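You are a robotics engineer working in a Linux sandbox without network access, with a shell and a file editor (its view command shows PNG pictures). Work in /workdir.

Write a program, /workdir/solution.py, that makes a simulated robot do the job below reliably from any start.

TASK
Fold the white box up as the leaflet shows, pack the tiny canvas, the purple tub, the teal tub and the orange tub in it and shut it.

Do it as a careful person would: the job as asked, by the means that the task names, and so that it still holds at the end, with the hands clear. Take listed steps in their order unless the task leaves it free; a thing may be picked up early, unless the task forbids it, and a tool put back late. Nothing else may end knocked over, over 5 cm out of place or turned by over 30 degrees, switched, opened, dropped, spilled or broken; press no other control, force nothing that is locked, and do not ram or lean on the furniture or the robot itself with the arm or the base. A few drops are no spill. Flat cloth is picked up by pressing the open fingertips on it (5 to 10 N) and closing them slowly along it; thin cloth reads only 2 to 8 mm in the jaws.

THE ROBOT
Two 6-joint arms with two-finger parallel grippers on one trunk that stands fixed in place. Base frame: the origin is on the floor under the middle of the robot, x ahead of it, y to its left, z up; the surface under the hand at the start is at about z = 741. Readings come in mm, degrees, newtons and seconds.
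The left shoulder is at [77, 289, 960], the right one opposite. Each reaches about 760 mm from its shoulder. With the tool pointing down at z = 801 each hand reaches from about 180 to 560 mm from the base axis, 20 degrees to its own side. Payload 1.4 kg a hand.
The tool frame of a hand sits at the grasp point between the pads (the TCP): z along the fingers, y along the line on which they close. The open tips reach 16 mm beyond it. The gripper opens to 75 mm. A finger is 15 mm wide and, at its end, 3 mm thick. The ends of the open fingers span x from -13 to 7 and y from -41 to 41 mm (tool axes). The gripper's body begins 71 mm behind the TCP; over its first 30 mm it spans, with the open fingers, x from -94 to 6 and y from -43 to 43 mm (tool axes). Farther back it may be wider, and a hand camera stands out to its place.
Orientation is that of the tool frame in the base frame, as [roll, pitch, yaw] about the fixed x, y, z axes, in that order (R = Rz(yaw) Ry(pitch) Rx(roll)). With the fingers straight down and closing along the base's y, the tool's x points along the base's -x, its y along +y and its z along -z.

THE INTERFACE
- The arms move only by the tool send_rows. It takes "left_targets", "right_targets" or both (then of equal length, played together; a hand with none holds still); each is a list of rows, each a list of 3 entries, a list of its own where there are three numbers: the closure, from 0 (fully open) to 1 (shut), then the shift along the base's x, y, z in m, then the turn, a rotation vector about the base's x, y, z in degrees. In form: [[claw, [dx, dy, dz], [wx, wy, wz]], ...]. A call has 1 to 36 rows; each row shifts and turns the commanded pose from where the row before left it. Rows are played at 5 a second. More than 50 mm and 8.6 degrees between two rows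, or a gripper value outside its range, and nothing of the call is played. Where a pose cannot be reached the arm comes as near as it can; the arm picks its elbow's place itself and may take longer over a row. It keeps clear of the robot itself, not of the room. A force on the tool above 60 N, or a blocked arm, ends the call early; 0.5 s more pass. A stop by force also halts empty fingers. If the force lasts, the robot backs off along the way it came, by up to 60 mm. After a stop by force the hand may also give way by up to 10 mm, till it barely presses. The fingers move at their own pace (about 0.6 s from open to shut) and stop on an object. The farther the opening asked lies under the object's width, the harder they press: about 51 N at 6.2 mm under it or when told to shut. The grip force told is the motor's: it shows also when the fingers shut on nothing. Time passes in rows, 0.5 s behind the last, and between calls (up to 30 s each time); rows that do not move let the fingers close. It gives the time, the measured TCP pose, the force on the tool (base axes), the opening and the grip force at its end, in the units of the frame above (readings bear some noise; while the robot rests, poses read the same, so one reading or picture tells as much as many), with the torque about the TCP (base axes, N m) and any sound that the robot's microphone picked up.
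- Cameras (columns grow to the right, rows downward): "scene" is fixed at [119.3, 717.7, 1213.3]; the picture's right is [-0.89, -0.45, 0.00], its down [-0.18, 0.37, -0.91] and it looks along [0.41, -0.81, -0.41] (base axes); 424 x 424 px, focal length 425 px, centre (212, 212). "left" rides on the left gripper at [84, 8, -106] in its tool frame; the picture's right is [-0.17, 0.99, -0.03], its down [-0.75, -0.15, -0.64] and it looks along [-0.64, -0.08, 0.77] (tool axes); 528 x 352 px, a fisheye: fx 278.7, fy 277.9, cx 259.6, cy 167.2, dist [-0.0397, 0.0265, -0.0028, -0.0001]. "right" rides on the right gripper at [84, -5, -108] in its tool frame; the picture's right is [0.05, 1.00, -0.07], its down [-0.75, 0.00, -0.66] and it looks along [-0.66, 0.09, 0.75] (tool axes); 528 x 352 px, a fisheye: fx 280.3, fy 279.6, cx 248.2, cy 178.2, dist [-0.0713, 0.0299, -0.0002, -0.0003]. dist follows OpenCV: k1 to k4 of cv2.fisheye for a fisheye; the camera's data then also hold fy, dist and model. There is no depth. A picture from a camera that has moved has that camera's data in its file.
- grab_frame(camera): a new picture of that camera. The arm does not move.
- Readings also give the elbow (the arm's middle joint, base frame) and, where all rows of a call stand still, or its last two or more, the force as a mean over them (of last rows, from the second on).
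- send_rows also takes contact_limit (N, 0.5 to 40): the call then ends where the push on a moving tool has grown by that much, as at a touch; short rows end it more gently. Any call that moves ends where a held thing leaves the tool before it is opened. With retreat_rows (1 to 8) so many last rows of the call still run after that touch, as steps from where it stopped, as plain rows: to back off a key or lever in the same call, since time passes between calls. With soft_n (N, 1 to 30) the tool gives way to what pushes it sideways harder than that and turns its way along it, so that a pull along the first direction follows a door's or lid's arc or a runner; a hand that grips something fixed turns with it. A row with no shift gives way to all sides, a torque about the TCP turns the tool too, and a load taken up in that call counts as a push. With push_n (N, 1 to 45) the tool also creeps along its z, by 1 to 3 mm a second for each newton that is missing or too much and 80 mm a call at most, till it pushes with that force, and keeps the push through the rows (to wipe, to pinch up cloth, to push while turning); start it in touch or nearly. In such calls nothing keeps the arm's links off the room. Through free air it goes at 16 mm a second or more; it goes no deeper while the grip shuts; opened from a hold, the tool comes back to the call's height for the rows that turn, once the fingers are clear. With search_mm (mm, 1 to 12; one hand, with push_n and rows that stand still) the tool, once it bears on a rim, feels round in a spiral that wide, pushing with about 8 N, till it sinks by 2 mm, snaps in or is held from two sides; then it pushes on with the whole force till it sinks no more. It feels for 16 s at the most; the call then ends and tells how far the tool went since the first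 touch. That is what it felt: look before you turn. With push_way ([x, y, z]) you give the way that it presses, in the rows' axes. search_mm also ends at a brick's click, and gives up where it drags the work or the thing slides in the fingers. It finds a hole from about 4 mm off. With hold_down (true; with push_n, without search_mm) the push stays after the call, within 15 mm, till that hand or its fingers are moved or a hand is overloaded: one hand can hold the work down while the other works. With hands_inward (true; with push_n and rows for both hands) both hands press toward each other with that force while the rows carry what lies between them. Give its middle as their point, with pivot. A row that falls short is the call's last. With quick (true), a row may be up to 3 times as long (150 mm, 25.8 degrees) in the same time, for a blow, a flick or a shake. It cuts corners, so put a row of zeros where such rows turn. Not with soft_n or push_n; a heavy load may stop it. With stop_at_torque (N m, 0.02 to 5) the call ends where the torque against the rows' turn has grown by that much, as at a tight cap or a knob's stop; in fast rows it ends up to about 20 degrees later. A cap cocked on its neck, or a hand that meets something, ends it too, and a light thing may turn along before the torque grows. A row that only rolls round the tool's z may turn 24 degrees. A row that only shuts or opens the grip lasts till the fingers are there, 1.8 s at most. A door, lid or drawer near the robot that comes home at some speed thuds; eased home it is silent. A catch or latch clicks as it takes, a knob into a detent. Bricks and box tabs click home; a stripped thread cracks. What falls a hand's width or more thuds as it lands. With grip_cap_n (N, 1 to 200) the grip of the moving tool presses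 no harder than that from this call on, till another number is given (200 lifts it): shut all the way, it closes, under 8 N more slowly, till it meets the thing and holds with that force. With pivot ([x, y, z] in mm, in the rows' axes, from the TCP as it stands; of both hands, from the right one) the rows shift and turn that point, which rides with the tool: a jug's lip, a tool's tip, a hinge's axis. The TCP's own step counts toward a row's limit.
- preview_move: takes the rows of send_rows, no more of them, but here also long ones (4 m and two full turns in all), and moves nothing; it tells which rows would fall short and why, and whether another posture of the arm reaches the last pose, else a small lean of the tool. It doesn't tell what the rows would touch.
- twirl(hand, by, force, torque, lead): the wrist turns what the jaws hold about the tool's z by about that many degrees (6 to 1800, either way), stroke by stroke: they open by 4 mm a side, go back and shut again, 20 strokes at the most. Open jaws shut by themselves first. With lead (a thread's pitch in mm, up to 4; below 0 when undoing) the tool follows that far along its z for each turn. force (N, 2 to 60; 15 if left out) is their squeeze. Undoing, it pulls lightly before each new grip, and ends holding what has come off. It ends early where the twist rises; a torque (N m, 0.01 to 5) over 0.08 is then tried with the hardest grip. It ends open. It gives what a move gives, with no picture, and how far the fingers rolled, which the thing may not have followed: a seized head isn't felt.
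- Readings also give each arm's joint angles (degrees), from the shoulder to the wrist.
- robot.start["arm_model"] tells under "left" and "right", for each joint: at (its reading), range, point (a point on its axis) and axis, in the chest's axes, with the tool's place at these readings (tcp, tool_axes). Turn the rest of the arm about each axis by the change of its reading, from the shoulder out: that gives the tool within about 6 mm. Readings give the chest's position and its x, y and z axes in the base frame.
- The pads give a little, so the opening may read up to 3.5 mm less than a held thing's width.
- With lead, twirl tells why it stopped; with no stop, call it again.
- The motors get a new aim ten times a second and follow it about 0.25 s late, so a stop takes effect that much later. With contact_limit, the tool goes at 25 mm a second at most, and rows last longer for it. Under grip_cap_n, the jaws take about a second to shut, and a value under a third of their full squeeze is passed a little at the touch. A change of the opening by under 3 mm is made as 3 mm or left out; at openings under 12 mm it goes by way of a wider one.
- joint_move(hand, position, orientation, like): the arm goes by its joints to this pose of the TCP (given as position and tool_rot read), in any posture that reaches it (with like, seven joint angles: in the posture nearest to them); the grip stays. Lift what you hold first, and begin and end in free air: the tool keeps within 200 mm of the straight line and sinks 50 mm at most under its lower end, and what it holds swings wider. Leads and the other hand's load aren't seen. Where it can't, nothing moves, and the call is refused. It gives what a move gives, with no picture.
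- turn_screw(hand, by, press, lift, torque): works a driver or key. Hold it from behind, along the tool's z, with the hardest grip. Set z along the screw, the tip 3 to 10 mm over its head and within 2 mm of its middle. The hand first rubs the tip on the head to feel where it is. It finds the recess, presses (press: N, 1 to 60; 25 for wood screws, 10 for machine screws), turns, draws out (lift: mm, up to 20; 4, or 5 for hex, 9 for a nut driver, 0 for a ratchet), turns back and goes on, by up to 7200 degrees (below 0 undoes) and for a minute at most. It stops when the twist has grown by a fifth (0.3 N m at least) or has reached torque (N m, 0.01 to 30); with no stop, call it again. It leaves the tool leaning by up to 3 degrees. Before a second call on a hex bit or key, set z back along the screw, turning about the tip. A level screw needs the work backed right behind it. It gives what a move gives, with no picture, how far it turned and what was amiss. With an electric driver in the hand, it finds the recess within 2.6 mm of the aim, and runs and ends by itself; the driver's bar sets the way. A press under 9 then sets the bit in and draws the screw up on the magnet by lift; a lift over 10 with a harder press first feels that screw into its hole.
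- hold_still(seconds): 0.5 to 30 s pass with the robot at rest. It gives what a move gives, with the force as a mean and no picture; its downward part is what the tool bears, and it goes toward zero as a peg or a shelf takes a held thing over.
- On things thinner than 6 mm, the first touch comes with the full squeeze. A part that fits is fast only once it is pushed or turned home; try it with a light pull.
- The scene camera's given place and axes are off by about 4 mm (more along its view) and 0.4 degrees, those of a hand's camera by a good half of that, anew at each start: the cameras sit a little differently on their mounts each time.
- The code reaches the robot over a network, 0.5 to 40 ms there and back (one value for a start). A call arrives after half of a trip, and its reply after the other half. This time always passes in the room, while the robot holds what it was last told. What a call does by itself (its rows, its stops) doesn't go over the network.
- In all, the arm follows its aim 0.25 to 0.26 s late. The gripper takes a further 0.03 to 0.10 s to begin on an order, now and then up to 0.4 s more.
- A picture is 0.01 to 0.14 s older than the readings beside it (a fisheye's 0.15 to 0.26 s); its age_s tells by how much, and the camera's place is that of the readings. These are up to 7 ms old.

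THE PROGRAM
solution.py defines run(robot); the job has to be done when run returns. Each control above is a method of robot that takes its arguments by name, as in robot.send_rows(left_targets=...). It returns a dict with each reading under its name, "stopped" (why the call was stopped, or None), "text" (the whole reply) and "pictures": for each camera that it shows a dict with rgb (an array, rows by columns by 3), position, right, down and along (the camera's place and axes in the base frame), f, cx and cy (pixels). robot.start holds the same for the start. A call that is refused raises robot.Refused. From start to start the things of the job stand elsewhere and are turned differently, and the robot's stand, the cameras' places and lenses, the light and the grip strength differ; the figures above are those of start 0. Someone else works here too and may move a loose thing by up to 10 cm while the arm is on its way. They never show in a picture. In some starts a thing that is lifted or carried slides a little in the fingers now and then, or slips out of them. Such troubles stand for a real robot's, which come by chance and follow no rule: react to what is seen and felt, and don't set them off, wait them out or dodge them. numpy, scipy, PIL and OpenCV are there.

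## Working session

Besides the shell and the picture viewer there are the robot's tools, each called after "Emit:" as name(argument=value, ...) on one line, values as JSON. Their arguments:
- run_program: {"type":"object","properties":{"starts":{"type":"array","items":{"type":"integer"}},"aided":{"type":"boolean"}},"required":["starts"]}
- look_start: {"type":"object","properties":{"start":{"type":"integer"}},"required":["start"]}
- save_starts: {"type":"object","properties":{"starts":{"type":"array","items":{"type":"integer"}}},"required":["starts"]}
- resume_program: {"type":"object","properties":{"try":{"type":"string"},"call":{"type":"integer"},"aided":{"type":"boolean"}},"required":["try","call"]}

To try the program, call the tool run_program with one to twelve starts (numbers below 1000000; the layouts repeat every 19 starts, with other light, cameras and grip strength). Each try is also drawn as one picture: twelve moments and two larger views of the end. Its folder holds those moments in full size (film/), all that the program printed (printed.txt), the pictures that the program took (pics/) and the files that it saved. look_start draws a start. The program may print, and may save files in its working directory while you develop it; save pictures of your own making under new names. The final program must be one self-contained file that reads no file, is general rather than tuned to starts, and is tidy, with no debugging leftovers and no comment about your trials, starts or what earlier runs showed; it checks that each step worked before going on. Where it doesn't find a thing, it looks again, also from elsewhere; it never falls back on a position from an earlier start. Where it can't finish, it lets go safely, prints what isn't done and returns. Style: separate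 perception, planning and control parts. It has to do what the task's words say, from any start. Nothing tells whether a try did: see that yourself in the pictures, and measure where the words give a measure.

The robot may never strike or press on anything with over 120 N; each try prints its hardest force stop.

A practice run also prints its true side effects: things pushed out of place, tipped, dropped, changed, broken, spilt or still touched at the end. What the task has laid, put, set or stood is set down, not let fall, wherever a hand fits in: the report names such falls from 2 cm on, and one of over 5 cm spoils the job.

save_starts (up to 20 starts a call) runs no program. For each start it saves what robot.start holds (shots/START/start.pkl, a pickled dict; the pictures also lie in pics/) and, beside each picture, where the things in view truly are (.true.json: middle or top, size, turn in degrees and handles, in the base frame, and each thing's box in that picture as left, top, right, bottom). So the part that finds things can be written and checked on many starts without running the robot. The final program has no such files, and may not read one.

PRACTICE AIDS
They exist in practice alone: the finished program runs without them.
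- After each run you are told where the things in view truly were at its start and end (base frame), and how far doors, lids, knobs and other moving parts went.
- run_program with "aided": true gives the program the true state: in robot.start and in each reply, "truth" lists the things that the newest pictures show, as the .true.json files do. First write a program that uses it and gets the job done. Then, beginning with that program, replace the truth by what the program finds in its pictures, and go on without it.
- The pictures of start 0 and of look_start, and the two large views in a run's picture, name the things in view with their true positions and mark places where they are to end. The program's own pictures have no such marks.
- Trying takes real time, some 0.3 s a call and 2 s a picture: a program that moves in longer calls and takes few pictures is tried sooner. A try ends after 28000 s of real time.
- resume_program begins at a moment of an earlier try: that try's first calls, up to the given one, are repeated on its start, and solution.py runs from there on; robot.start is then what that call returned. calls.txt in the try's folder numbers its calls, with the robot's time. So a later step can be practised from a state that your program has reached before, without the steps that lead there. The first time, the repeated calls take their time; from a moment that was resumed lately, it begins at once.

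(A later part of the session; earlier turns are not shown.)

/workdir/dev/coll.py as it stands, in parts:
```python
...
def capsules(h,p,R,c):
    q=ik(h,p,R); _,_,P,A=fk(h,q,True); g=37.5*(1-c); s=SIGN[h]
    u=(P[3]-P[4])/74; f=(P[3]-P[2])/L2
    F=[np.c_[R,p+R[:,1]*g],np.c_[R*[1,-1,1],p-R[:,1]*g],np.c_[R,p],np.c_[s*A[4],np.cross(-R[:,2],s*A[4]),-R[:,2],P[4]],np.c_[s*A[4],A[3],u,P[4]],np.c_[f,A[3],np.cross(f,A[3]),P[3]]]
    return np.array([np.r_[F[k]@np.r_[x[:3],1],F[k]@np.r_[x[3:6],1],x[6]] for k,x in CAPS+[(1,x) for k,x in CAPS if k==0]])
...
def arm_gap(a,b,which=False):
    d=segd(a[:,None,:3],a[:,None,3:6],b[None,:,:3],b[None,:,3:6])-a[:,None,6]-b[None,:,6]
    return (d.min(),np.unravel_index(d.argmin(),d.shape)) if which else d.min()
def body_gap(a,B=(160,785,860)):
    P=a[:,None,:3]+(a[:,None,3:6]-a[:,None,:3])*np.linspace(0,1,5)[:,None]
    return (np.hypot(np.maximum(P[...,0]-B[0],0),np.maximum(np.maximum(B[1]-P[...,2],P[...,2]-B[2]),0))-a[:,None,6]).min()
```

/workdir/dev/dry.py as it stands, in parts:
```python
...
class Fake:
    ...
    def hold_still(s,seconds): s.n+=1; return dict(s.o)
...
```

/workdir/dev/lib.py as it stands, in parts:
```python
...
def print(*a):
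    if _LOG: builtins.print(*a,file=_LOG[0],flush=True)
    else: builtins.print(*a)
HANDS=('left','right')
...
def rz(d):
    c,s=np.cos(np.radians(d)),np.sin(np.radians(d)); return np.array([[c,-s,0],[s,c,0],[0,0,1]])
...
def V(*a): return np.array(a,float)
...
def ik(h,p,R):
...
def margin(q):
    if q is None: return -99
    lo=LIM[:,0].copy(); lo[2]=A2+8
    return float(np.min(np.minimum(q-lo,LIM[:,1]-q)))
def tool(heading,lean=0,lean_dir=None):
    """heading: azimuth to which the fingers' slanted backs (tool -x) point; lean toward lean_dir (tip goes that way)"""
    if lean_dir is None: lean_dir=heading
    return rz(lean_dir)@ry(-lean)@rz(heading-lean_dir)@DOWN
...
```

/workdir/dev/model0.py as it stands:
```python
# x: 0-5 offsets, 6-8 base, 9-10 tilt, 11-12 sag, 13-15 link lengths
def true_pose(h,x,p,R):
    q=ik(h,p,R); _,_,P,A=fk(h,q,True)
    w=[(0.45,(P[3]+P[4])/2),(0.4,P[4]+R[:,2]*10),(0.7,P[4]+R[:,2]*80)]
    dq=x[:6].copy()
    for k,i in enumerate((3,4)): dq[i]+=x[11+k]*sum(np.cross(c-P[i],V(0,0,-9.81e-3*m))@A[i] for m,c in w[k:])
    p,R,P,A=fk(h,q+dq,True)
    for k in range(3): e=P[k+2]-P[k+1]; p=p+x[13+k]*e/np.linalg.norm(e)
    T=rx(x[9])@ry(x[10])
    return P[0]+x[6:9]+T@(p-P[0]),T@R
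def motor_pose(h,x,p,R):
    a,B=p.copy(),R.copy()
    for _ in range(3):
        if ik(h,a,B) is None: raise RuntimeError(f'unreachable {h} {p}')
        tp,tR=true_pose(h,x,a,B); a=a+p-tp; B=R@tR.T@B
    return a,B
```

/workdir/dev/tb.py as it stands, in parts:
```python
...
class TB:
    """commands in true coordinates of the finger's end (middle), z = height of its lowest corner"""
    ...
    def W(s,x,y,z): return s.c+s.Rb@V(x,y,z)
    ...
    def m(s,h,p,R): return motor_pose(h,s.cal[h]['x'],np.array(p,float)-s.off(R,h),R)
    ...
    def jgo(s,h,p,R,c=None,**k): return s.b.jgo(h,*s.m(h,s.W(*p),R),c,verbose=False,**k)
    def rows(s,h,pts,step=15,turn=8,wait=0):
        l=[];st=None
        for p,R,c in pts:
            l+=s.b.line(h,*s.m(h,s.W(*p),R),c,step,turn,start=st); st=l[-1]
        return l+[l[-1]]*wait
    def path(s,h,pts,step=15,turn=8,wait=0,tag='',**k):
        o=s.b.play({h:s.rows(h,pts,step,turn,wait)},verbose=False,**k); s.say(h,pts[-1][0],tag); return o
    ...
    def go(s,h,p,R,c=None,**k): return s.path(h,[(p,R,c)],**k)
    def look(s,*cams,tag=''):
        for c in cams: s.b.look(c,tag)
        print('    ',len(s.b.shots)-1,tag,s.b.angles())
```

View /workdir/start0/pics/000_scene.png

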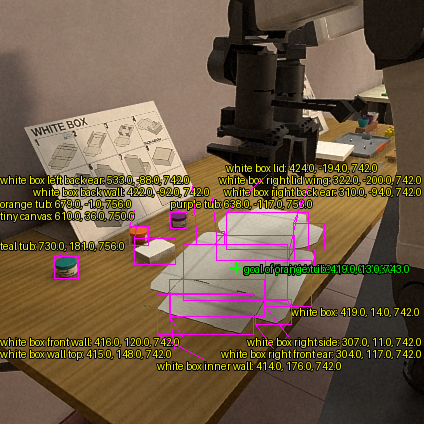

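```bash
cd /workdir/dev; cat fit0.py calib0.py t4.py; cat dry.py lg sheet.py off.py mk.sh
```

```text
from scipy.optimize import least_squares
from scipy import ndimage
HALF=[(0,-186),(29,-186),(31,-188),(64,-188),(66,-186),(81,-186),(83.3,-138),None,(90,-136.2),(126.3,-136.2),(136.8,-117),(136.8,-78),(138,-76),(138,76),(136.8,78),(136.8,114.3),(127,132.6),(100,132.6),None,(95,139.2),(110,152.7),(120,168.5),(128,185.5),(128,262.3),(86,278.5),None,(77.8,288),(67.2,329),(0,329)]
def outline(half=None,step=5.0):
    half=half or HALF; P=[];N=[];I=[]
    for k,(a,b) in enumerate(zip(half,half[1:])):
        if a is None or b is None: continue
        a,b=V(*a),V(*b); L=np.linalg.norm(b-a)
        if L<6: continue
        n=max(1,int(round((L-4)/step))); d=(b-a)/L
        for t in 2+(np.arange(n)+.5)/n*(L-4):
            for s in (1,-1): P.append([s*(a+d*t)[0],(a+d*t)[1],0]); N.append([s*d[1],-d[0],0]); I.append(k)
    return np.array(P),np.array(N),np.array(I)
def find_edges(cam,L,P,N,reach):
    uv=cam.project(P); T=np.cross(N,[0,0,1.]); t=cam.project(P+T)-uv; n=np.c_[t[:,1],-t[:,0]]; n/=np.linalg.norm(n,axis=1,keepdims=True)+1e-9
    n*=np.sign(np.sum(n*(cam.project(P+N)-uv),1))[:,None]
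    s=np.arange(-reach-4,reach+4.01,0.5); m=(uv[:,None]+s[None,:,None]*n[:,None]).astype(np.float32)
    prof=cv2.remap(L,m[...,0],m[...,1],cv2.INTER_LINEAR,borderValue=(0,0,0))
    lg=np.log(prof+4); ch=lg[...,0]-lg[...,2]; br=prof.max(-1)
    k=6; ins=slice(0,-2*k); out=slice(2*k,None)
    ok=(br[:,ins]>70)&(br[:,out]>60)&(ch[:,out]-ch[:,ins]>0.2)
    g=(prof[:,k-1:-k-1,2]-prof[:,k+1:len(s)-k+1,2])/(prof[:,ins,2]+10)
    sc=np.where(ok,g,0); j=np.clip(sc.argmax(1),1,sc.shape[1]-2); i=np.arange(len(P))
    a,b,c=g[i,j-1],g[i,j],g[i,j+1]
    off=s[k:-k][j]+0.5*np.clip(0.5*(a-c)/np.minimum(a-2*b+c,-1e-6),-1,1)
    good=(sc[i,j]>0.06)&(((P-cam.p)@cam.R)[:,2]>20)
    return good,uv+off[:,None]*n,n
def fit_view(pic,c0,R0,half=None,reaches=(25,12,6,3,3)):
    cam=Cam(pic); L=cv2.GaussianBlur(cam.rgb.astype(np.float32),(0,0),0.7)
    P,N,I=outline(half); P=P@R0.T+c0; N=N@R0.T
    P=P+np.where(np.sum((cam.p-P)*N,1)>0,0.0,1.0)[:,None]*V(0,0,1)
    p0,Rc=cam.p.copy(),cam.R.copy(); x=np.zeros(6)
    def put(x): cam.p=p0+x[:3]; cam.R=rv(x[3:])@Rc
    for reach in reaches:
        g,uv,n=find_edges(cam,L,P,N,reach)
        if g.sum()<20: return None
        def res(x):
            put(x); return np.r_[np.sum((cam.project(P[g])-uv[g])*n[g],1),x[:3]/60,x[3:]/20]
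        r=least_squares(res,x,loss='cauchy',f_scale=max(0.5,reach/6)); x=r.x; put(x)
    e=r.fun[:-6]; cov=np.linalg.inv(r.jac.T@r.jac)*0.3**2
    mm=np.sum((cam.project(P[g]+N[g])-cam.project(P[g]))*n[g],1)
    return dict(cam=cam,x=x,cov=cov,n=g.sum(),rms=np.median(abs(e))*1.48,sd=np.sqrt(np.diag(cov)),P=P[g],uv=uv[g],nn=n[g],e=e,emm=-e/mm,idx=np.nonzero(g)[0])
def true_box(T):
    t=T['white box']; c=V(*t['centre']); 
    loc={'right back ear':(111.8,105),'right lid wing':(103.1,211.3),'back wall':(0,105.7),'right side':(112.1,0),'right front ear':(111.7,-106.5),'lid':(0,207.9),'front wall':(0,-105.8),'wall top':(0,-134),'inner wall':(0,-162),'lid flap':(0,305.8),'white box':(0,0)}
    for k in list(loc):
        if 'right' in k: loc[k.replace('right','left')]=(-loc[k][0],loc[k][1])
    A=np.array([loc[k] for k in loc if k in T]);B=np.array([T[k]['centre'][:2] for k in loc if k in T])
    a,b=A-A.mean(0),B-B.mean(0); y=np.degrees(np.arctan2(np.sum(a[:,0]*b[:,1]-a[:,1]*b[:,0]),np.sum(a*b)))
    c[:2]=B.mean(0)-rz(y)[:2,:2]@A.mean(0); return c,y
TIP=V(6.3,38.75,15.5)
def find_tip(cam,p,R,y):
    """cam nominal, p,R read tool pose; returns pixel of the finger's tip or None"""
    c=cam.project(p+R@V(TIP[0],y,TIP[2])); d=cam.project(p+R@V(TIP[0]-8,y+np.sign(y)*1.5,TIP[2]-5))-c; d/=np.linalg.norm(d); n=V(d[1],-d[0])
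    a,b=np.meshgrid(np.arange(-24,24.1,.25),np.arange(-22,34,.25)); m=(c+a[...,None]*n+b[...,None]*d).astype(np.float32)
    g=cv2.GaussianBlur(cv2.remap(cam.rgb.max(2).astype(np.float32),m[...,0],m[...,1],cv2.INTER_LINEAR),(0,0),2)
    dark=np.percentile(g[-40:],15); bg=np.median(g[:40])
    if bg<dark*1.6+15: return None
    for _ in range(2):
        lab,k=ndimage.label(g<(dark+bg)/2); ids=lab[-1][lab[-1]>0]
        if not len(ids): return None
        M=lab==np.bincount(ids).argmax(); w=M.sum(1); top=np.argmax(w>=8)
        if top<12 or top>len(w)-50: return None
        col=int(np.nonzero(M[top+6])[0].mean())
        bg=np.median(g[max(top-16,0):top-8,max(col-10,0):col+10]); dark=np.median(g[top+16:top+32][M[top+16:top+32]])
    if not (16<w[top+10]<42 and 36<w[top+40]<80): return None
    return c+a[0][M[top+6]].mean()*n+b[top,0]*d
from off import *
np.set_printoptions(precision=2)
out=[]
for i in range(20):
    d=pickle.load(open(f'../shots/{i}/start.pkl','rb'))
    for h in HANDS:
        c=Cam(d['pictures'][h]); p=V(*d[h+'_position']); R=Rot.from_euler('xyz',d[h+'_tool_rot'],degrees=True).as_matrix()
        t=[find_tip(c,p,R,s*39) for s in (-1,1)]
        if t[0] is None or t[1] is None: continue
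        r=c.rays(np.array(t))@R; o=(c.p-p)@R
        l=np.linalg.lstsq(np.c_[-r[0],r[1]],V(0,78,0),rcond=None)[0]; out.append(o+(r[0]*l[0]+r[1]*l[1])/2)
print(np.mean(out,0),np.std(out,0))
CAL={}
mu=np.r_[np.zeros(9),0,-.9,.65,.8,np.zeros(9)]; sd=np.r_[.7,1,1,1.5,1.5,1.5,6,3,4,.4,.4,.2,.3,1.5,1.5,1.5,2.5,2.5,2.5,.4,.4,.4]
for run in ('4:0','4:11','4:3'):
    S=load(run); c0,y=true_box(S[-1]['truth']); Rb=rz(y)
    for h in HANDS:
        ds=[];T=[]
        for s in S:
            if s['cam']!=h: continue
            d=s['o'];c=Cam(s['pic']);p=V(*d[h+'_position']); R=Rot.from_euler('xyz',d[h+'_tool_rot'],degrees=True).as_matrix()
            t=[find_tip(c,p,R,k*39) for k in (-1,1)]
            if t[0] is not None and t[1] is not None: T.append(t)
            f=fit_view(s['pic'],c0,Rb)
            if f is None or f['rms']>0.8 or f['n']<70: continue
            ds.append((p,R,(c.p-p)@R,R.T@c.R,f['cam'].p,f['cam'].R,np.linalg.inv(np.linalg.cholesky(f['cov']*6+np.diag([.35,.35,.35,.08,.08,.08])**2))))
        T=np.median(T,0); mo=np.mean([d[2] for d in ds],0); mR=Rot.from_matrix([d[3] for d in ds]).mean().as_matrix()
        def res(x):
            r=[(x-mu)/sd]; o=mo+x[16:19]; M=rv(x[19:22])@mR
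            for p,R,_,_,cp,cR,W in ds:
                tp,tR=true_pose(h,x,p,R); r.append(W@np.r_[tp+tR@o-cp,logr(tR@M@cR.T)])
            r.append((c.lens((np.array([TIP*[1,-1,1],TIP])-o)@M)-T).ravel()/0.15)
            return np.concatenate(r)
        r=least_squares(res,mu,loss='soft_l1',f_scale=2); print(run,h,r.x,np.sqrt(np.mean(r.fun[22:]**2)).round(2),r.fun[-4:])
        CAL[int(run[2:]),h]=dict(x=r.x,o=mo+r.x[16:19],M=rv(r.x[19:22])@mR)
pickle.dump(CAL,open('CAL.pkl','wb'))
import sys,os
from off import *
import importlib.util
class Fake:
    class Refused(Exception): pass
    def __init__(s,o):
        s.start=o; s.o=dict(o); s.n=0; s.bad=0
        s.S={h:[V(*o[h+'_position']),Rot.from_euler('xyz',o[h+'_tool_rot'],degrees=True).as_matrix(),1-o[h+'_finger_gap']/75] for h in HANDS}
    def send_rows(s,left_targets=None,right_targets=None,**k):
        s.n+=1; T=dict(left=left_targets,right=right_targets); w=(99,0);bd=99
        for i in range(len(left_targets or right_targets)):
            for h in HANDS:
                if T[h]: c,d,r=T[h][i]; s.S[h]=[s.S[h][0]+V(*d)*1000,rv(r)@s.S[h][1],c]
            C=[capsules(h,*s.S[h]) for h in HANDS]; g=arm_gap(*C,True); w=min(w,g,key=lambda x:x[0]); bd=min(bd,*map(body_gap,C))
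        if w[0]<3 or bd<6: print('call',s.n,'arm gap %.0f'%w[0],np.array(w[1]),'body %.0f'%bd,s.S['left'][0],s.S['right'][0])
        for h in HANDS: s.o[h+'_position']=list(s.S[h][0]); s.o[h+'_tool_rot']=list(Rot.from_matrix(s.S[h][1]).as_euler('xyz',degrees=True)); s.o[h+'_finger_gap']=75*(1-s.S[h][2])
        s.o['text']='t:'; return dict(s.o)
    def grab_frame(s,camera): s.n+=1; return dict(pictures={camera:None})
    def hold_still(s,seconds): s.n+=1; return dict(s.o)
a=sys.argv[1] if len(sys.argv)>1 else '0'
if len(sys.argv)>2:
    s=[x for x in load(a) if x['n']<=int(sys.argv[2])][-1]; o=dict(s['o']); o['truth']=list(s['truth'].values())
else:
    import json
    o=pickle.load(open(f'/workdir/shots/{a}/start.pkl','rb')); o['truth']=json.load(open(f'/workdir/shots/{a}/pics/000_scene.true.json'))['things']
os.makedirs('/tmp/dry',exist_ok=True); os.chdir('/tmp/dry'); g={}; exec(open('/workdir/solution.py').read(),g); f=Fake(o); g['run'](f); print('calls',f.n,[l for l in open('log.txt') if l.startswith('ERR')])
#!/usr/bin/env python3
import sys,re
sys.path.insert(0,'/workdir/dev')
from sheet import rundir
s=open(rundir(sys.argv[1] if len(sys.argv)>1 else 'last')+'/log.txt').read()
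s=re.sub(r'\n {3,}',' |',s); s=re.sub(r' +',' ',s).replace('[ ','[').replace(' ]',']').replace('. ',' ').replace('.]',']').replace('.0,','').replace('.0]',']')
print(s)
import sys,pickle,cv2,numpy as np,glob
def load(run):
    return pickle.load(open(rundir(run)+'/shots.pkl','rb'))
def rundir(run):
    run=str(run); r,_,st=run.partition(':')
    if r=='last': r=max(int(s.split('/')[-1].split('_')[0]) for s in glob.glob('/workdir/runs/*'))
    return sorted(glob.glob(f'/workdir/runs/{int(r):03d}_start{st or "*"}'))[0]
def tile(ims,cols):
    H=max(i.shape[0] for i in ims);W=max(i.shape[1] for i in ims)
    rows=(len(ims)+cols-1)//cols; out=np.zeros((rows*H,cols*W,3),np.uint8)
    for k,i in enumerate(ims): out[k//cols*H:k//cols*H+i.shape[0],k%cols*W:k%cols*W+i.shape[1]]=i
    return out
if __name__=='__main__':
    S=load(sys.argv[1]); sel=eval(sys.argv[2]) if len(sys.argv)>2 and sys.argv[2]!='all' else range(len(S)); sc=float(sys.argv[3]) if len(sys.argv)>3 else 1
    ims=[]
    for k in [k for k in sel if k<len(S)]:
        s=S[k]; im=s['pic']['rgb'][:,:,::-1]
        if s['cam']!='scene': im=im[::-1,::-1]
        else: im=im[72:]
        im=(255*(im/255.)**0.8).astype(np.uint8)
        im=cv2.resize(im,None,fx=sc,fy=sc,interpolation=cv2.INTER_CUBIC if sc>1 else cv2.INTER_AREA)
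        cv2.putText(im,f"{k} #{s['n']} {s['cam']} {s['tag']}",(4,14),0,0.5,(0,255,255),1); ims.append(im)
    cv2.imwrite('/workdir/v/s.png',tile(ims,min(len(ims),max(1,int(1600/(528*sc))))))
for _f in ('lib.py','cam.py'): exec(open('/workdir/dev/'+_f).read())
from sheet import load,tile
exec(open('/workdir/dev/fit0.py').read())
exec(open('/workdir/dev/calib0.py').read())
exec(open('/workdir/dev/model0.py').read())
exec(open('/workdir/dev/coll.py').read())
#!/bin/bash
cd /workdir/dev; cat "$@" > ../solution.py; python3 -m py_compile ../solution.py
```

```bash
cd /workdir; ls v | head -80; ls shots/0 shots/0/pics; cat shots/0/pics/*scene*.true.json | head -c 3000; ls runs; ls runs/012_start0; cat runs/012_start0/printed.txt | head -20
```

```text
leaf0.png
left0.png
right0.png
s.png
s1.png
scenes0.png
scenes1.png
shots/0:
pics
start.pkl

shots/0/pics:
000_left.json
000_left.png
000_left.true.json
000_right.json
000_right.png
000_right.true.json
000_scene.json
000_scene.png
000_scene.true.json
{"time_s": 0.0, "things": [{"name": "white box", "centre": [419.0, 14.0, 742.0], "size": [172.0, 159.0, 2.0], "yaw": -178.0, "tilt": 0, "foot_top_z": [741.0, 743.0], "box": [183, 244, 287, 300]}, {"name": "tiny canvas", "centre": [610.0, 36.0, 750.0], "size": [76.0, 54.0, 18.0], "yaw": 74.0, "tilt": 0, "foot_top_z": [741.0, 759.0], "box": [134, 238, 175, 264]}, {"name": "white box inside", "top": [419.0, 13.0, 743.0], "size": [146.0, 126.0], "yaw": -178.0}, {"name": "purple tub", "centre": [638.0, -117.0, 756.0], "size": [43.0, 43.0, 29.0], "yaw": -65.0, "tilt": 0, "foot_top_z": [741.0, 770.0], "box": [170, 212, 187, 228]}, {"name": "teal tub", "centre": [730.0, 181.0, 756.0], "size": [43.0, 43.0, 29.0], "yaw": -159.0, "tilt": 0, "foot_top_z": [741.0, 770.0], "box": [54, 256, 78, 278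]}, {"name": "orange tub", "centre": [679.0, -1.0, 756.0], "size": [43.0, 43.0, 29.0], "yaw": 34.0, "tilt": 0, "foot_top_z": [741.0, 770.0], "box": [129, 226, 148, 245]}, {"name": "white box right back ear", "centre": [310.0, -94.0, 742.0], "handles": [[315.0, -115.0, 742.0]], "moves": "turns", "axis": [-1.0, -0.03, 0.0], "pivot": [308.0, -66.0, 742.0], "now": 0.0, "shut_open": [90.0, 0.0], "box": [289, 249, 314, 265]}, {"name": "white box right lid wing", "centre": [322.0, -200.0, 742.0], "handles": [[305.0, -213.0, 742.0]], "moves": "turns", "axis": [-0.03, 1.0, 0.0], "pivot": [342.0, -196.0, 742.0], "now": 0.0, "shut_open": [90.0, 0.0], "box": [293, 223, 324, 249]}, {"name": "white box back wall", "centre": [422.0, -92.0, 742.0], "moves": "turns", "axis": [-1.0, -0.03, 0.0], "pivot": [421.0, -66.0, 742.0], "now": -0.0, "shut_open": [90.0, 0.0], "box": [216, 235, 294, 260]}, {"name": "white box right side", "centre": [307.0, 11.0, 742.0], "moves": "turns", "axis": [-0.03, 1.0, 0.0], "pivot": [333.0, 12.0, 742.0], "now": -0.0, "shut_open": [90.0, 0.0], "box": [265, 260, 311, 306]}, {"name": "white box right front ear", "centre": [304.0, 117.0, 742.0], "handles": [[307.0, 140.0, 742.0]], "moves": "turns", "axis": [1.0, 0.03, 0.0], "pivot": [304.0, 88.0, 742.0], "now": -0.0, "shut_open": [90.0, 0.0], "box": [255, 299, 291, 324]}, {"name": "white box lid", "centre": [424.0, -194.0, 742.0], "moves": "turns", "axis": [-1.0, -0.03, 0.0], "pivot": [422.0, -118.0, 742.0], "now": 0.0, "shut_open": [90.0, 0.0], "box": [226, 212, 308, 249]}, {"name": "white box front wall", "centre": [416.0, 120.0, 742.0], "moves": "turns", "axis": [1.0, 0.03, 0.0], "pivot": [416.0, 94.0, 742.0], "now": -0.0, "shut_open": [90.0, 0.0], "box": [169, 279, 264, 316]}, {"name": "white box wall top", "centre":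 [415.0, 148.0, 742.0], "moves": "turns", "axis": [1.0, 0.03, 0.0], "pivot": [415.0, 146.0, 742.0], "now": -0.0, "shut_open": [90.0, 0.0], "box": [170, 293, 253, 316]}, {"name": "white box inner wall", "centre": [414.0, 176.0, 742.0], "handles": [[414.0, 194.0, 742.0]], "moves": "turns", "axis": [1.0, 0.03, 0.0], "pivot": [415.0, 150.0, 742.0], "now": -0.0, "shut_open": [90.0, 0.0], "box": [157,002_start0
003_start0
004_start0
004_start11
004_start3
005_start0
006_start0
007_start0
008_start0
009_start0
010_start0
011_start0
012_start0
calls.txt
film
film.png
log.txt
pics
printed.txt
shots.pkl
solution.py
```

View /workdir/v/leaf0.png

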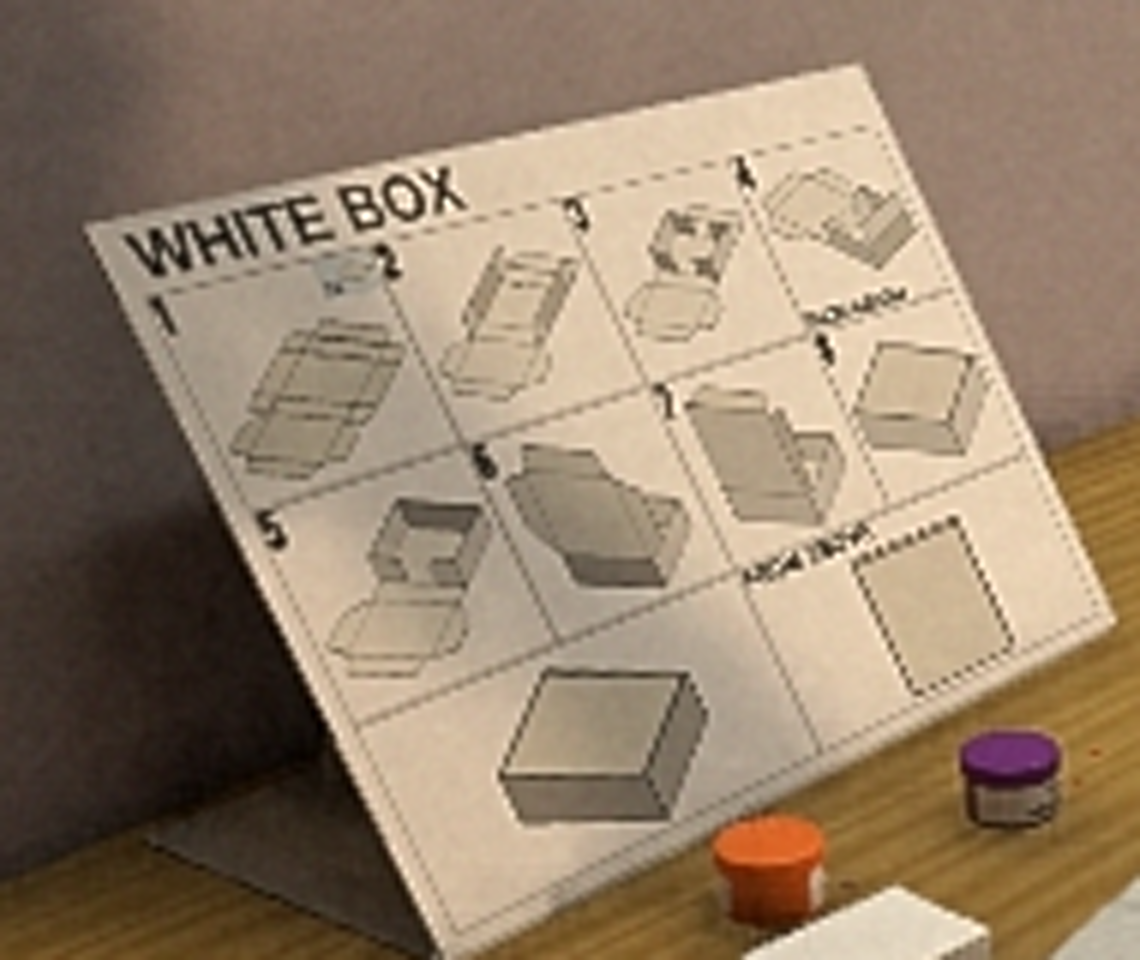

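View /workdir/runs/012_start0/film.png

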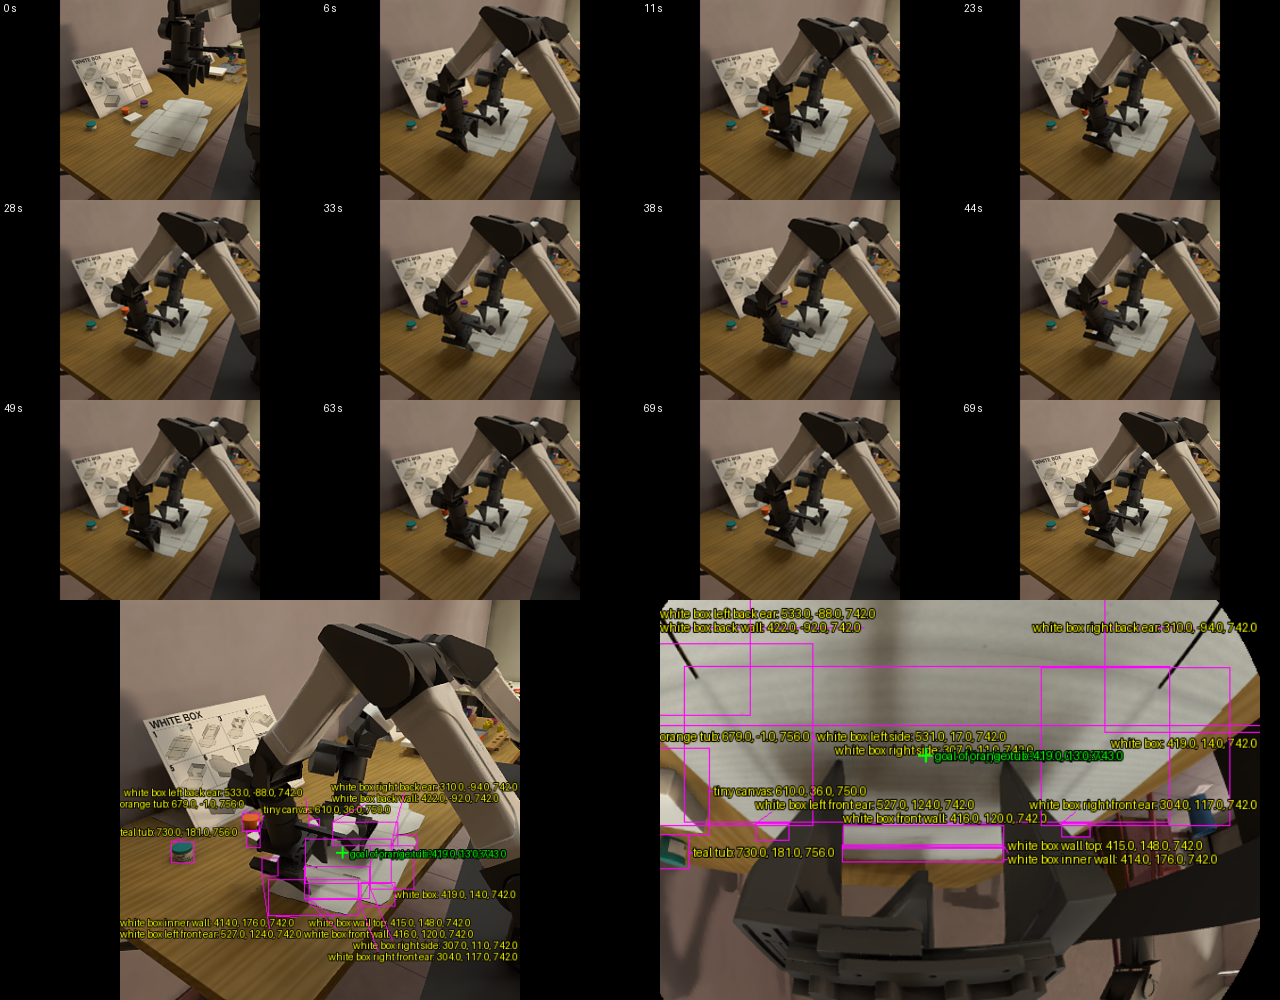

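View /workdir/v/scenes0.png

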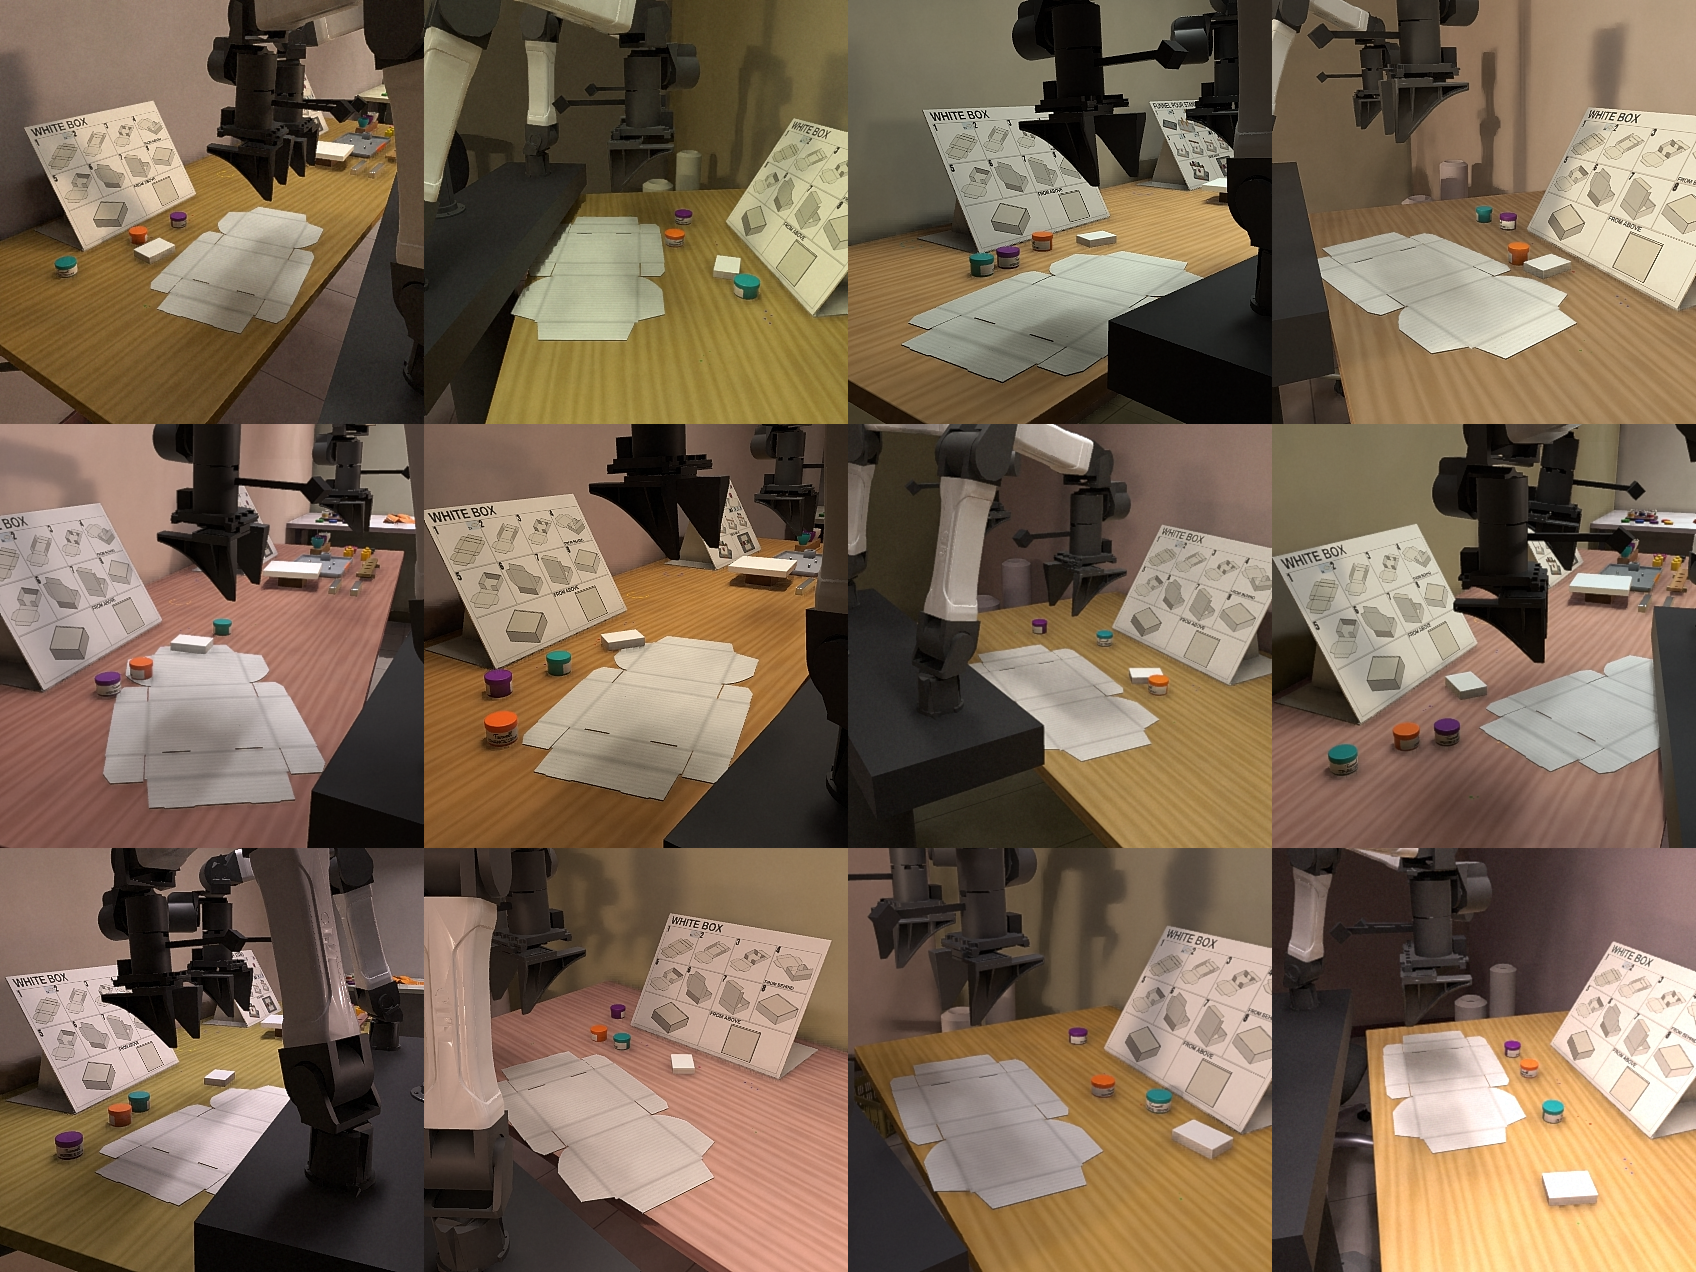

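```bash
cd /workdir/dev; cat > e6.py <<'EOF'
def main(b):
    t=TB(b,11); t.c=V(379.4,136,747); t.Rb=rz(-178.39); L='left'; Rr='right'
    RH=tool(60,20)
    R=tool(-88.4,5,181.6)      # tool y -> +x robot
    print(R[:,1])
    t.jgo(L,(-100,-20,60),R,0); t.jgo(Rr,(75,30,40),RH,0)
    for z in (5,-5): t.go(Rr,(75,30,z),RH,wait=2)
    t.fy[L]=37.5; y=-20; x0=-138-4; dc=0.4; tr=37.5*dc; dz=-tr*np.sin(np.radians(5))
    t.go(L,(x0,y,8),R,0,wait=1); t.look(L); t.go(L,(x0,y,-2.5),R,step=4,wait=1)
    t.go(L,(x0,y,-1.5+dz),R,dc,wait=1); t.look(L,tag='pushed')
    t.fy[L]=37.5-tr; rho=52+4-tr
    def P(a): return (-86-rho*np.cos(np.radians(a)),y,rho*np.sin(np.radians(a)))
    t.path(L,[(P(a),R,dc) for a in (0,3,6,10)],step=2); t.look(L,tag='10')
    t.path(L,[(P(a),R,dc) for a in (15,20,25,30)],step=4); t.look(L,tag='30')
    for A in (60,90,110,130):
        t.path(L,[(P(a),R,dc) for a in range(30 if A==60 else 10,A+1,10)],step=6,wait=2); t.look(L,Rr,tag=f'{A}')
        t.path(L,[(P(a),R,dc) for a in range(A,9,-10)],step=6,wait=2); t.look(L,'scene',tag=f'back from {A}')
EOF
./mk.sh lib.py model0.py tb.py e6.py; python3 dry.py 11
```

```text
call 26 arm gap -7 [13 13] body 70 [429.5 152.7 802.1] [304.6 103.6 763.6]
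call 29 arm gap -7 [13 13] body 70 [484.1 154.5 770.1] [304.6 103.6 763.6]
call 32 arm gap -16 [13 13] body 70 [417.  152.2 795. ] [304.6 103.6 763.6]
call 35 arm gap -16 [13 13] body 70 [484.1 154.5 770.1] [304.6 103.6 763.6]
calls 37 []
```

```bash
cd /workdir/dev; sed -i 's/(75,30,40)/(98,30,40)/; s/(75,30,z)/(98,30,z)/' e6.py; ./mk.sh lib.py model0.py tb.py e6.py; python3 dry.py 11
```

```text
call 32 arm gap -3 [13 13] body 47 [417.  152.2 795. ] [281.6 103.  763.8]
call 35 arm gap -3 [13 13] body 47 [484.1 154.5 770.1] [281.6 103.  763.8]
calls 37 []
```

Emit:
run_program(starts=[11], aided=true)

```text
start 11: the program ran to its end; ended at 53 s after 37 calls; force stops 0; side effects: kit box is still touched; kit box right side is still touched; kit box left side is still touched; picture: runs/013_start11/film.png
truly, at the start (base frame, mm): white box middle [379.0, 136.0, 748.0], turned -178.0 degrees; tiny canvas middle [520.0, -329.0, 756.0], turned -7.0 degrees; white box inside top [380.0, 135.0, 749.0], turned -178.0 degrees; purple tub middle [561.0, 151.0, 763.0], turned 79.0 degrees; teal tub middle [564.0, -135.0, 763.0], turned 59.0 degrees; orange tub middle [572.0, 44.0, 763.0], turned -57.0 degrees; white box right side middle [267.0, 133.0, 748.0], turned to -0.0 degrees (shut 90.0, open 0.0); white box right back ear middle [271.0, 28.0, 748.0], turned to 0.0 degrees (shut 90.0, open 0.0); white box back wall middle [382.0, 30.0, 748.0], turned to -0.0 degrees (shut 90.0, open 0.0); white box right front ear middle [265.0, 239.0, 748.0], turned to -0.0 degrees (shut 90.0, open 0.0); white box front wall middle [376.0, 242.0, 748.0], turned to -0.0 degrees (shut 90.0, open 0.0); white box right lid wing middle [283.0, -78.0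, 748.0], turned to 0.0 degrees (shut 90.0, open 0.0); white box lid flap middle [388.0, -170.0, 748.0], turned to 0.0 degrees (shut 90.0, open 0.0); white box wall top middle [376.0, 270.0, 748.0], turned to -0.0 degrees (shut 90.0, open 0.0); white box lid middle [385.0, -72.0, 748.0], turned to 0.0 degrees (shut 90.0, open 0.0); white box left side middle [492.0, 139.0, 748.0], turned to -0.0 degrees (shut 90.0, open 0.0)
truly, at the end (base frame, mm): white box middle [379.0, 137.0, 748.0], turned -178.0 degrees; tiny canvas middle [520.0, -329.0, 756.0], turned -7.0 degrees; white box inside top [379.0, 136.0, 749.0], turned -178.0 degrees; purple tub middle [561.0, 151.0, 763.0], turned 79.0 degrees; teal tub middle [564.0, -135.0, 763.0], turned 59.0 degrees; orange tub middle [572.0, 44.0, 763.0], turned -57.0 degrees; white box left side middle [491.0, 141.0, 751.0], turned to 5.9 degrees (shut 90.0, open 0.0); white box right side middle [267.0, 133.0, 748.0], turned to -0.0 degrees (shut 90.0, open 0.0); white box right back ear middle [271.0, 29.0, 748.0], turned to 0.0 degrees (shut 90.0, open 0.0); white box left front ear middle [487.0, 247.0, 751.0], turned to -0.0 degrees (shut 90.0, open 0.0); white box back wall middle [383.0, 32.0, 748.0], turned to 0.0 degrees (shut 90.0, open 0.0); white box left back ear middle [494.0, 36.0, 751.0], turned to -0.0 degrees (shut 90.0, open 0.0); white box front wall middle [376.0, 243.0, 748.0], turned to 0.0 degrees (shut 90.0, open 0.0); white box right front ear middle [264.0, 240.0, 748.0], turned to 0.0 degrees (shut 90.0, open 0.0); white box wall top middle [375.0, 271.0, 748.0], turned to -0.0 degrees (shut 90.0, open 0.0); white box right lid wing middle [283.0, -77.0, 748.0], turned to 0.5 degrees (shut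 90.0, open 0.0)
truly, parts that move: white box right side turns from 90 (shut) to 0 (open) degrees: -0 at the start, -0 to 1.6 on the way, -0 at the end; white box right back ear turns from 90 (shut) to 0 (open) degrees: 0 at the start, 0 to 0 on the way, 0 at the end; white box back wall turns from 90 (shut) to 0 (open) degrees: -0 at the start, -0 to 0.5 on the way, 0 at the end; white box right front ear turns from 90 (shut) to 0 (open) degrees: -0 at the start, -0 to -0 on the way, 0 at the end; white box front wall turns from 90 (shut) to 0 (open) degrees: -0 at the start, -0 to -0 on the way, 0 at the end; white box right lid wing turns from 90 (shut) to 0 (open) degrees: 0 at the start, 0 to 0.6 on the way, 0.5 at the end; white box lid flap turns from 90 (shut) to 0 (open) degrees: 0 at the start, 0 to 0 on the way, 0 at the end; white box wall top turns from 90 (shut) to 0 (open) degrees: -0 at the start, -0 to -0 on the way, -0 at the end
```

```bash
cd /workdir/dev; ./lg
```

```text
[1 0 -0.1]
#3 t=6.7 r cmd [98 30 5] at [97.8 30.1 6.1] F [0.3 0.6 1] gap 75.0
#4 t=7.8 r cmd [98 30 -5] at [97.8 30.4 0.8] F [1.7 2.1 11.8] gap 74.9
#5 t=9.4 l cmd [-142 -20 8] at [-140 -19.1 8] F [2.6 -0.1 0.1] gap 75.0 |0 box [380 136 748] -178.0 0 
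#7 t=10.8 l cmd [-142 -20 -2.5] at [-141.5 -19.5 1.4] F [3.3 -0.6 6] gap 74.8
#8 t=11.9 l cmd [-142 -20 -2.8] at [-151.1 -18.6 0.9] F [-2.7 1.5 3.9] gap 44.9 |1 pushed box [379 136 748] -178.0 0 
#10 t=13.9 l cmd [-126.4 -20 7.1] at [-136.1 -18.9 6.9] F [-5.2 0 -0.5] gap 44.9 |2 10 box [379 136 748] -178.0 0 ls=4
#12 t=15.3 l cmd [-121.5 -20 20.5] at [-133.6 -17.7 19.5] F [-5.3 1.7 -1.9] gap 45.1 |3 30 box [379 137 751] -178.0 2 ls=12 rs=2
#14 t=17.7 l cmd [-106.5 -20 35.5] at [-108.9 -21 34.8] F [-2.9 0.4 -0.4] gap 44.8 |5 60 box [379 137 748] -178.0 0 ls=8
#17 t=20.9 l cmd [-126.4 -20 7.1] at [-125.1 -20.9 8.6] F [2.8 -1.3 0.7] gap 44.8 |7 back from 60 box [379 137 748] -178.0 0 ls=6 rlw=1
#20 t=25.4 l cmd [-86 -20 41] at [-86.6 -21.3 39.9] F [-1.9 0.4 -0.8] gap 44.8 |9 90 box [379 137 748] -178.0 0 ls=7 rlw=1
#23 t=29.9 l cmd [-126.4 -20 7.1] at [-126.7 -20.2 8.5] F [-0.5 0.8 0.5] gap 44.8 |11 back from 90 box [379 137 748] -178.0 0 ls=6 rlw=1
#26 t=35.1 l cmd [-72 -20 38.5] at [-71.4 -21.9 38.6] F [-1.6 0.4 -0.1] gap 44.8 |13 110 box [379 137 748] -178.0 0 ls=7 rlw=1
#29 t=40.4 l cmd [-126.4 -20 7.1] at [-125.2 -20.7 9.1] F [0.3 0.1 0.7] gap 44.8 |15 back from 110 box [379 137 748] -178.0 0 ls=7 rlw=1
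#32 t=46.5 l cmd [-59.6 -20 31.4] at [-59.8 -22.8 31.8] F [-1.9 1 -0.4] gap 44.8 |17 130 box [379 137 748] -178.0 0 ls=7 rlw=1
#35 t=52.5 l cmd [-126.4 -20 7.1] at [-125.8 -20.8 8.5] F [-0.4 -0.2 0.9] gap 44.8 |19 back from 130 box [379 137 748] -178.0 0 ls=6
```

```bash
cd /workdir/dev; cat > e7.py <<'EOF'
def main(b):
    t=TB(b,11); t.c=V(379.2,137,747); t.Rb=rz(-178.39); L='left'; Rr='right'
    RH=tool(55,30)
    t.go(Rr,(98,30,20),tool(60,20),0)
    for z in (20,5,-5): t.go(Rr,(45,30,z),RH,wait=1)
    R=tool(-88.4,25,181.6); dc=0.3;y=-20
    t.fy[L]=37.5*(1-dc)
    t.path(L,[((-126,y,20),tool(-88.4,5,181.6),dc),((-145,y,20),R,dc),((-145,y,0),R,dc)],wait=1)
    t.go(L,(-130,y,0.5),R,step=3); t.look(L)
    rho=42
    def P(a): return (-86-rho*np.cos(np.radians(a)),y,rho*np.sin(np.radians(a)))
    for A in (30,60,90,110,130):
        t.path(L,[(P(a),R,dc) for a in range(10,A+1,10)],step=8,wait=2); t.look(L,tag=f'{A}')
        t.path(L,[(P(a),R,dc) for a in range(A,9,-10)],step=8,wait=2); t.look(L,tag=f'back from {A}')
    t.look('scene')
    for k in range(3): b.r.hold_still(seconds=20); t.look(L)
EOF
./mk.sh lib.py model0.py tb.py e7.py; python3 dry.py 13 37
```

```text
calls 4 ['ERR unreachable left [506.6 160.6 793.7]\n']
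```

```bash
cd /workdir/dev; sed -i 's/R=tool(-88.4,25,181.6); dc=0.3/R=tool(-88.4,14,181.6); dc=0.0/' e7.py; ./mk.sh lib.py model0.py tb.py e7.py; python3 dry.py 13 37
```

```text
call 5 arm gap -6 [13 13] body 86 [490.2 156.3 769.3] [333.  104.  763.6]
call 8 arm gap 1 [13 13] body 86 [467.5 155.6 790.7] [333.  104.  763.6]
call 10 arm gap 1 [13 13] body 86 [472.5 155.7 776.8] [333.  104.  763.6]
call 12 arm gap -5 [12 13] body 86 [452.2 155.2 806.2] [333.  104.  763.6]
call 14 arm gap -5 [12 13] body 86 [472.5 155.7 776.8] [333.  104.  763.6]
call 16 arm gap -16 [12 13] body 86 [431.1 154.5 812.1] [333.  104.  763.6]
call 18 arm gap -16 [12 13] body 86 [472.5 155.7 776.8] [333.  104.  763.6]
call 20 arm gap -16 [12 13] body 86 [416.6 153.9 809.6] [333.  104.  763.6]
call 22 arm gap -16 [12 13] body 86 [472.5 155.7 776.8] [333.  104.  763.6]
call 24 arm gap -26 [13  4] body 86 [403.8 153.4 802.4] [333.  104.  763.6]
call 26 arm gap -26 [13  4] body 86 [472.5 155.7 776.8] [333.  104.  763.6]
calls 34 []
```

```bash
cd /workdir/dev; cat >> tb.py <<'EOF'
    def best_hold(s,h,pts,rows,c=0,heads=range(-180,180,15),leans=(0,15,30,40),dirs=None):
        o=[k for k in HANDS if k!=h][0]; O=np.concatenate([capsules(o,*r) for r in rows[::max(1,len(rows)//12)]]); best=None; s.fy[h]=0
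        for p in pts:
            for hd in heads:
                for ln in leans:
                    for ld in ([hd] if ln==0 else [hd,hd+180] if c<0.9 else range(0,360,30)):
                        R=tool(hd,ln,ld)
                        try: m=s.m(h,s.W(*p,0),R); m2=s.m(h,s.W(*p,40),R)
                        except RuntimeError: continue
                        mg=min(margin(ik(h,*m)),margin(ik(h,*m2)))
                        if mg<3: continue
                        C=capsules(h,*m,c); low=min(np.minimum(C[k,2],C[k,5])-C[k,6] for k in range(len(C)) if k not in(0,1,11,12))-s.c[2]
                        sc=min(arm_gap(C,O),body_gap(C),low,25)-0.1*ln
                        if best is None or sc>best[0]: best=(sc,p,R,hd,ln,ld)
        print('hold',h,best[0],best[1],best[3:]); return best[1],best[2]
EOF
cat > e7.py <<'EOF'
def main(b):
    t=TB(b,11); t.c=V(379.2,137,747); t.Rb=rz(-178.39); L='left'; Rr='right'
    R=tool(-88.4,14,181.6); dc=0.0;y=-30
    t.fy[L]=37.5*(1-dc)
    rho=42
    def P(a): return (-86-rho*np.cos(np.radians(a)),y,rho*np.sin(np.radians(a)))
    p,RH=t.best_hold(Rr,[(0,50),(20,50),(0,70)],t.rows(L,[(P(a),R,dc) for a in range(10,131,10)]),c=1)
    t.go(Rr,(98,30,30),tool(60,20),1)
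    t.path(L,[((-126,y,20),tool(-88.4,5,181.6),dc),((-145,y,20),R,dc),((-145,y,0),R,dc)],wait=1)
    t.jgo(Rr,(*p,30),RH,1)
    for z in (5,-4): t.go(Rr,(*p,z),RH,wait=1)
    t.go(L,(-130,y,0.5),R,step=3); t.look(L)
    for A in (30,60,90,110,130):
        t.path(L,[(P(a),R,dc) for a in range(10,A+1,10)],step=8,wait=2); t.look(L,tag=f'{A}')
        t.path(L,[(P(a),R,dc) for a in range(A,9,-10)],step=8,wait=2); t.look(L,tag=f'back from {A}')
    t.look('scene')
    for k in range(3): b.r.hold_still(seconds=20); t.look(L)
EOF
./mk.sh lib.py model0.py coll.py tb.py e7.py; python3 dry.py 13 37; grep hold /tmp/dry/log.txt
```

```text
calls 34 []
hold right 22.0 (0, 70) (-60, 30, 60)
```

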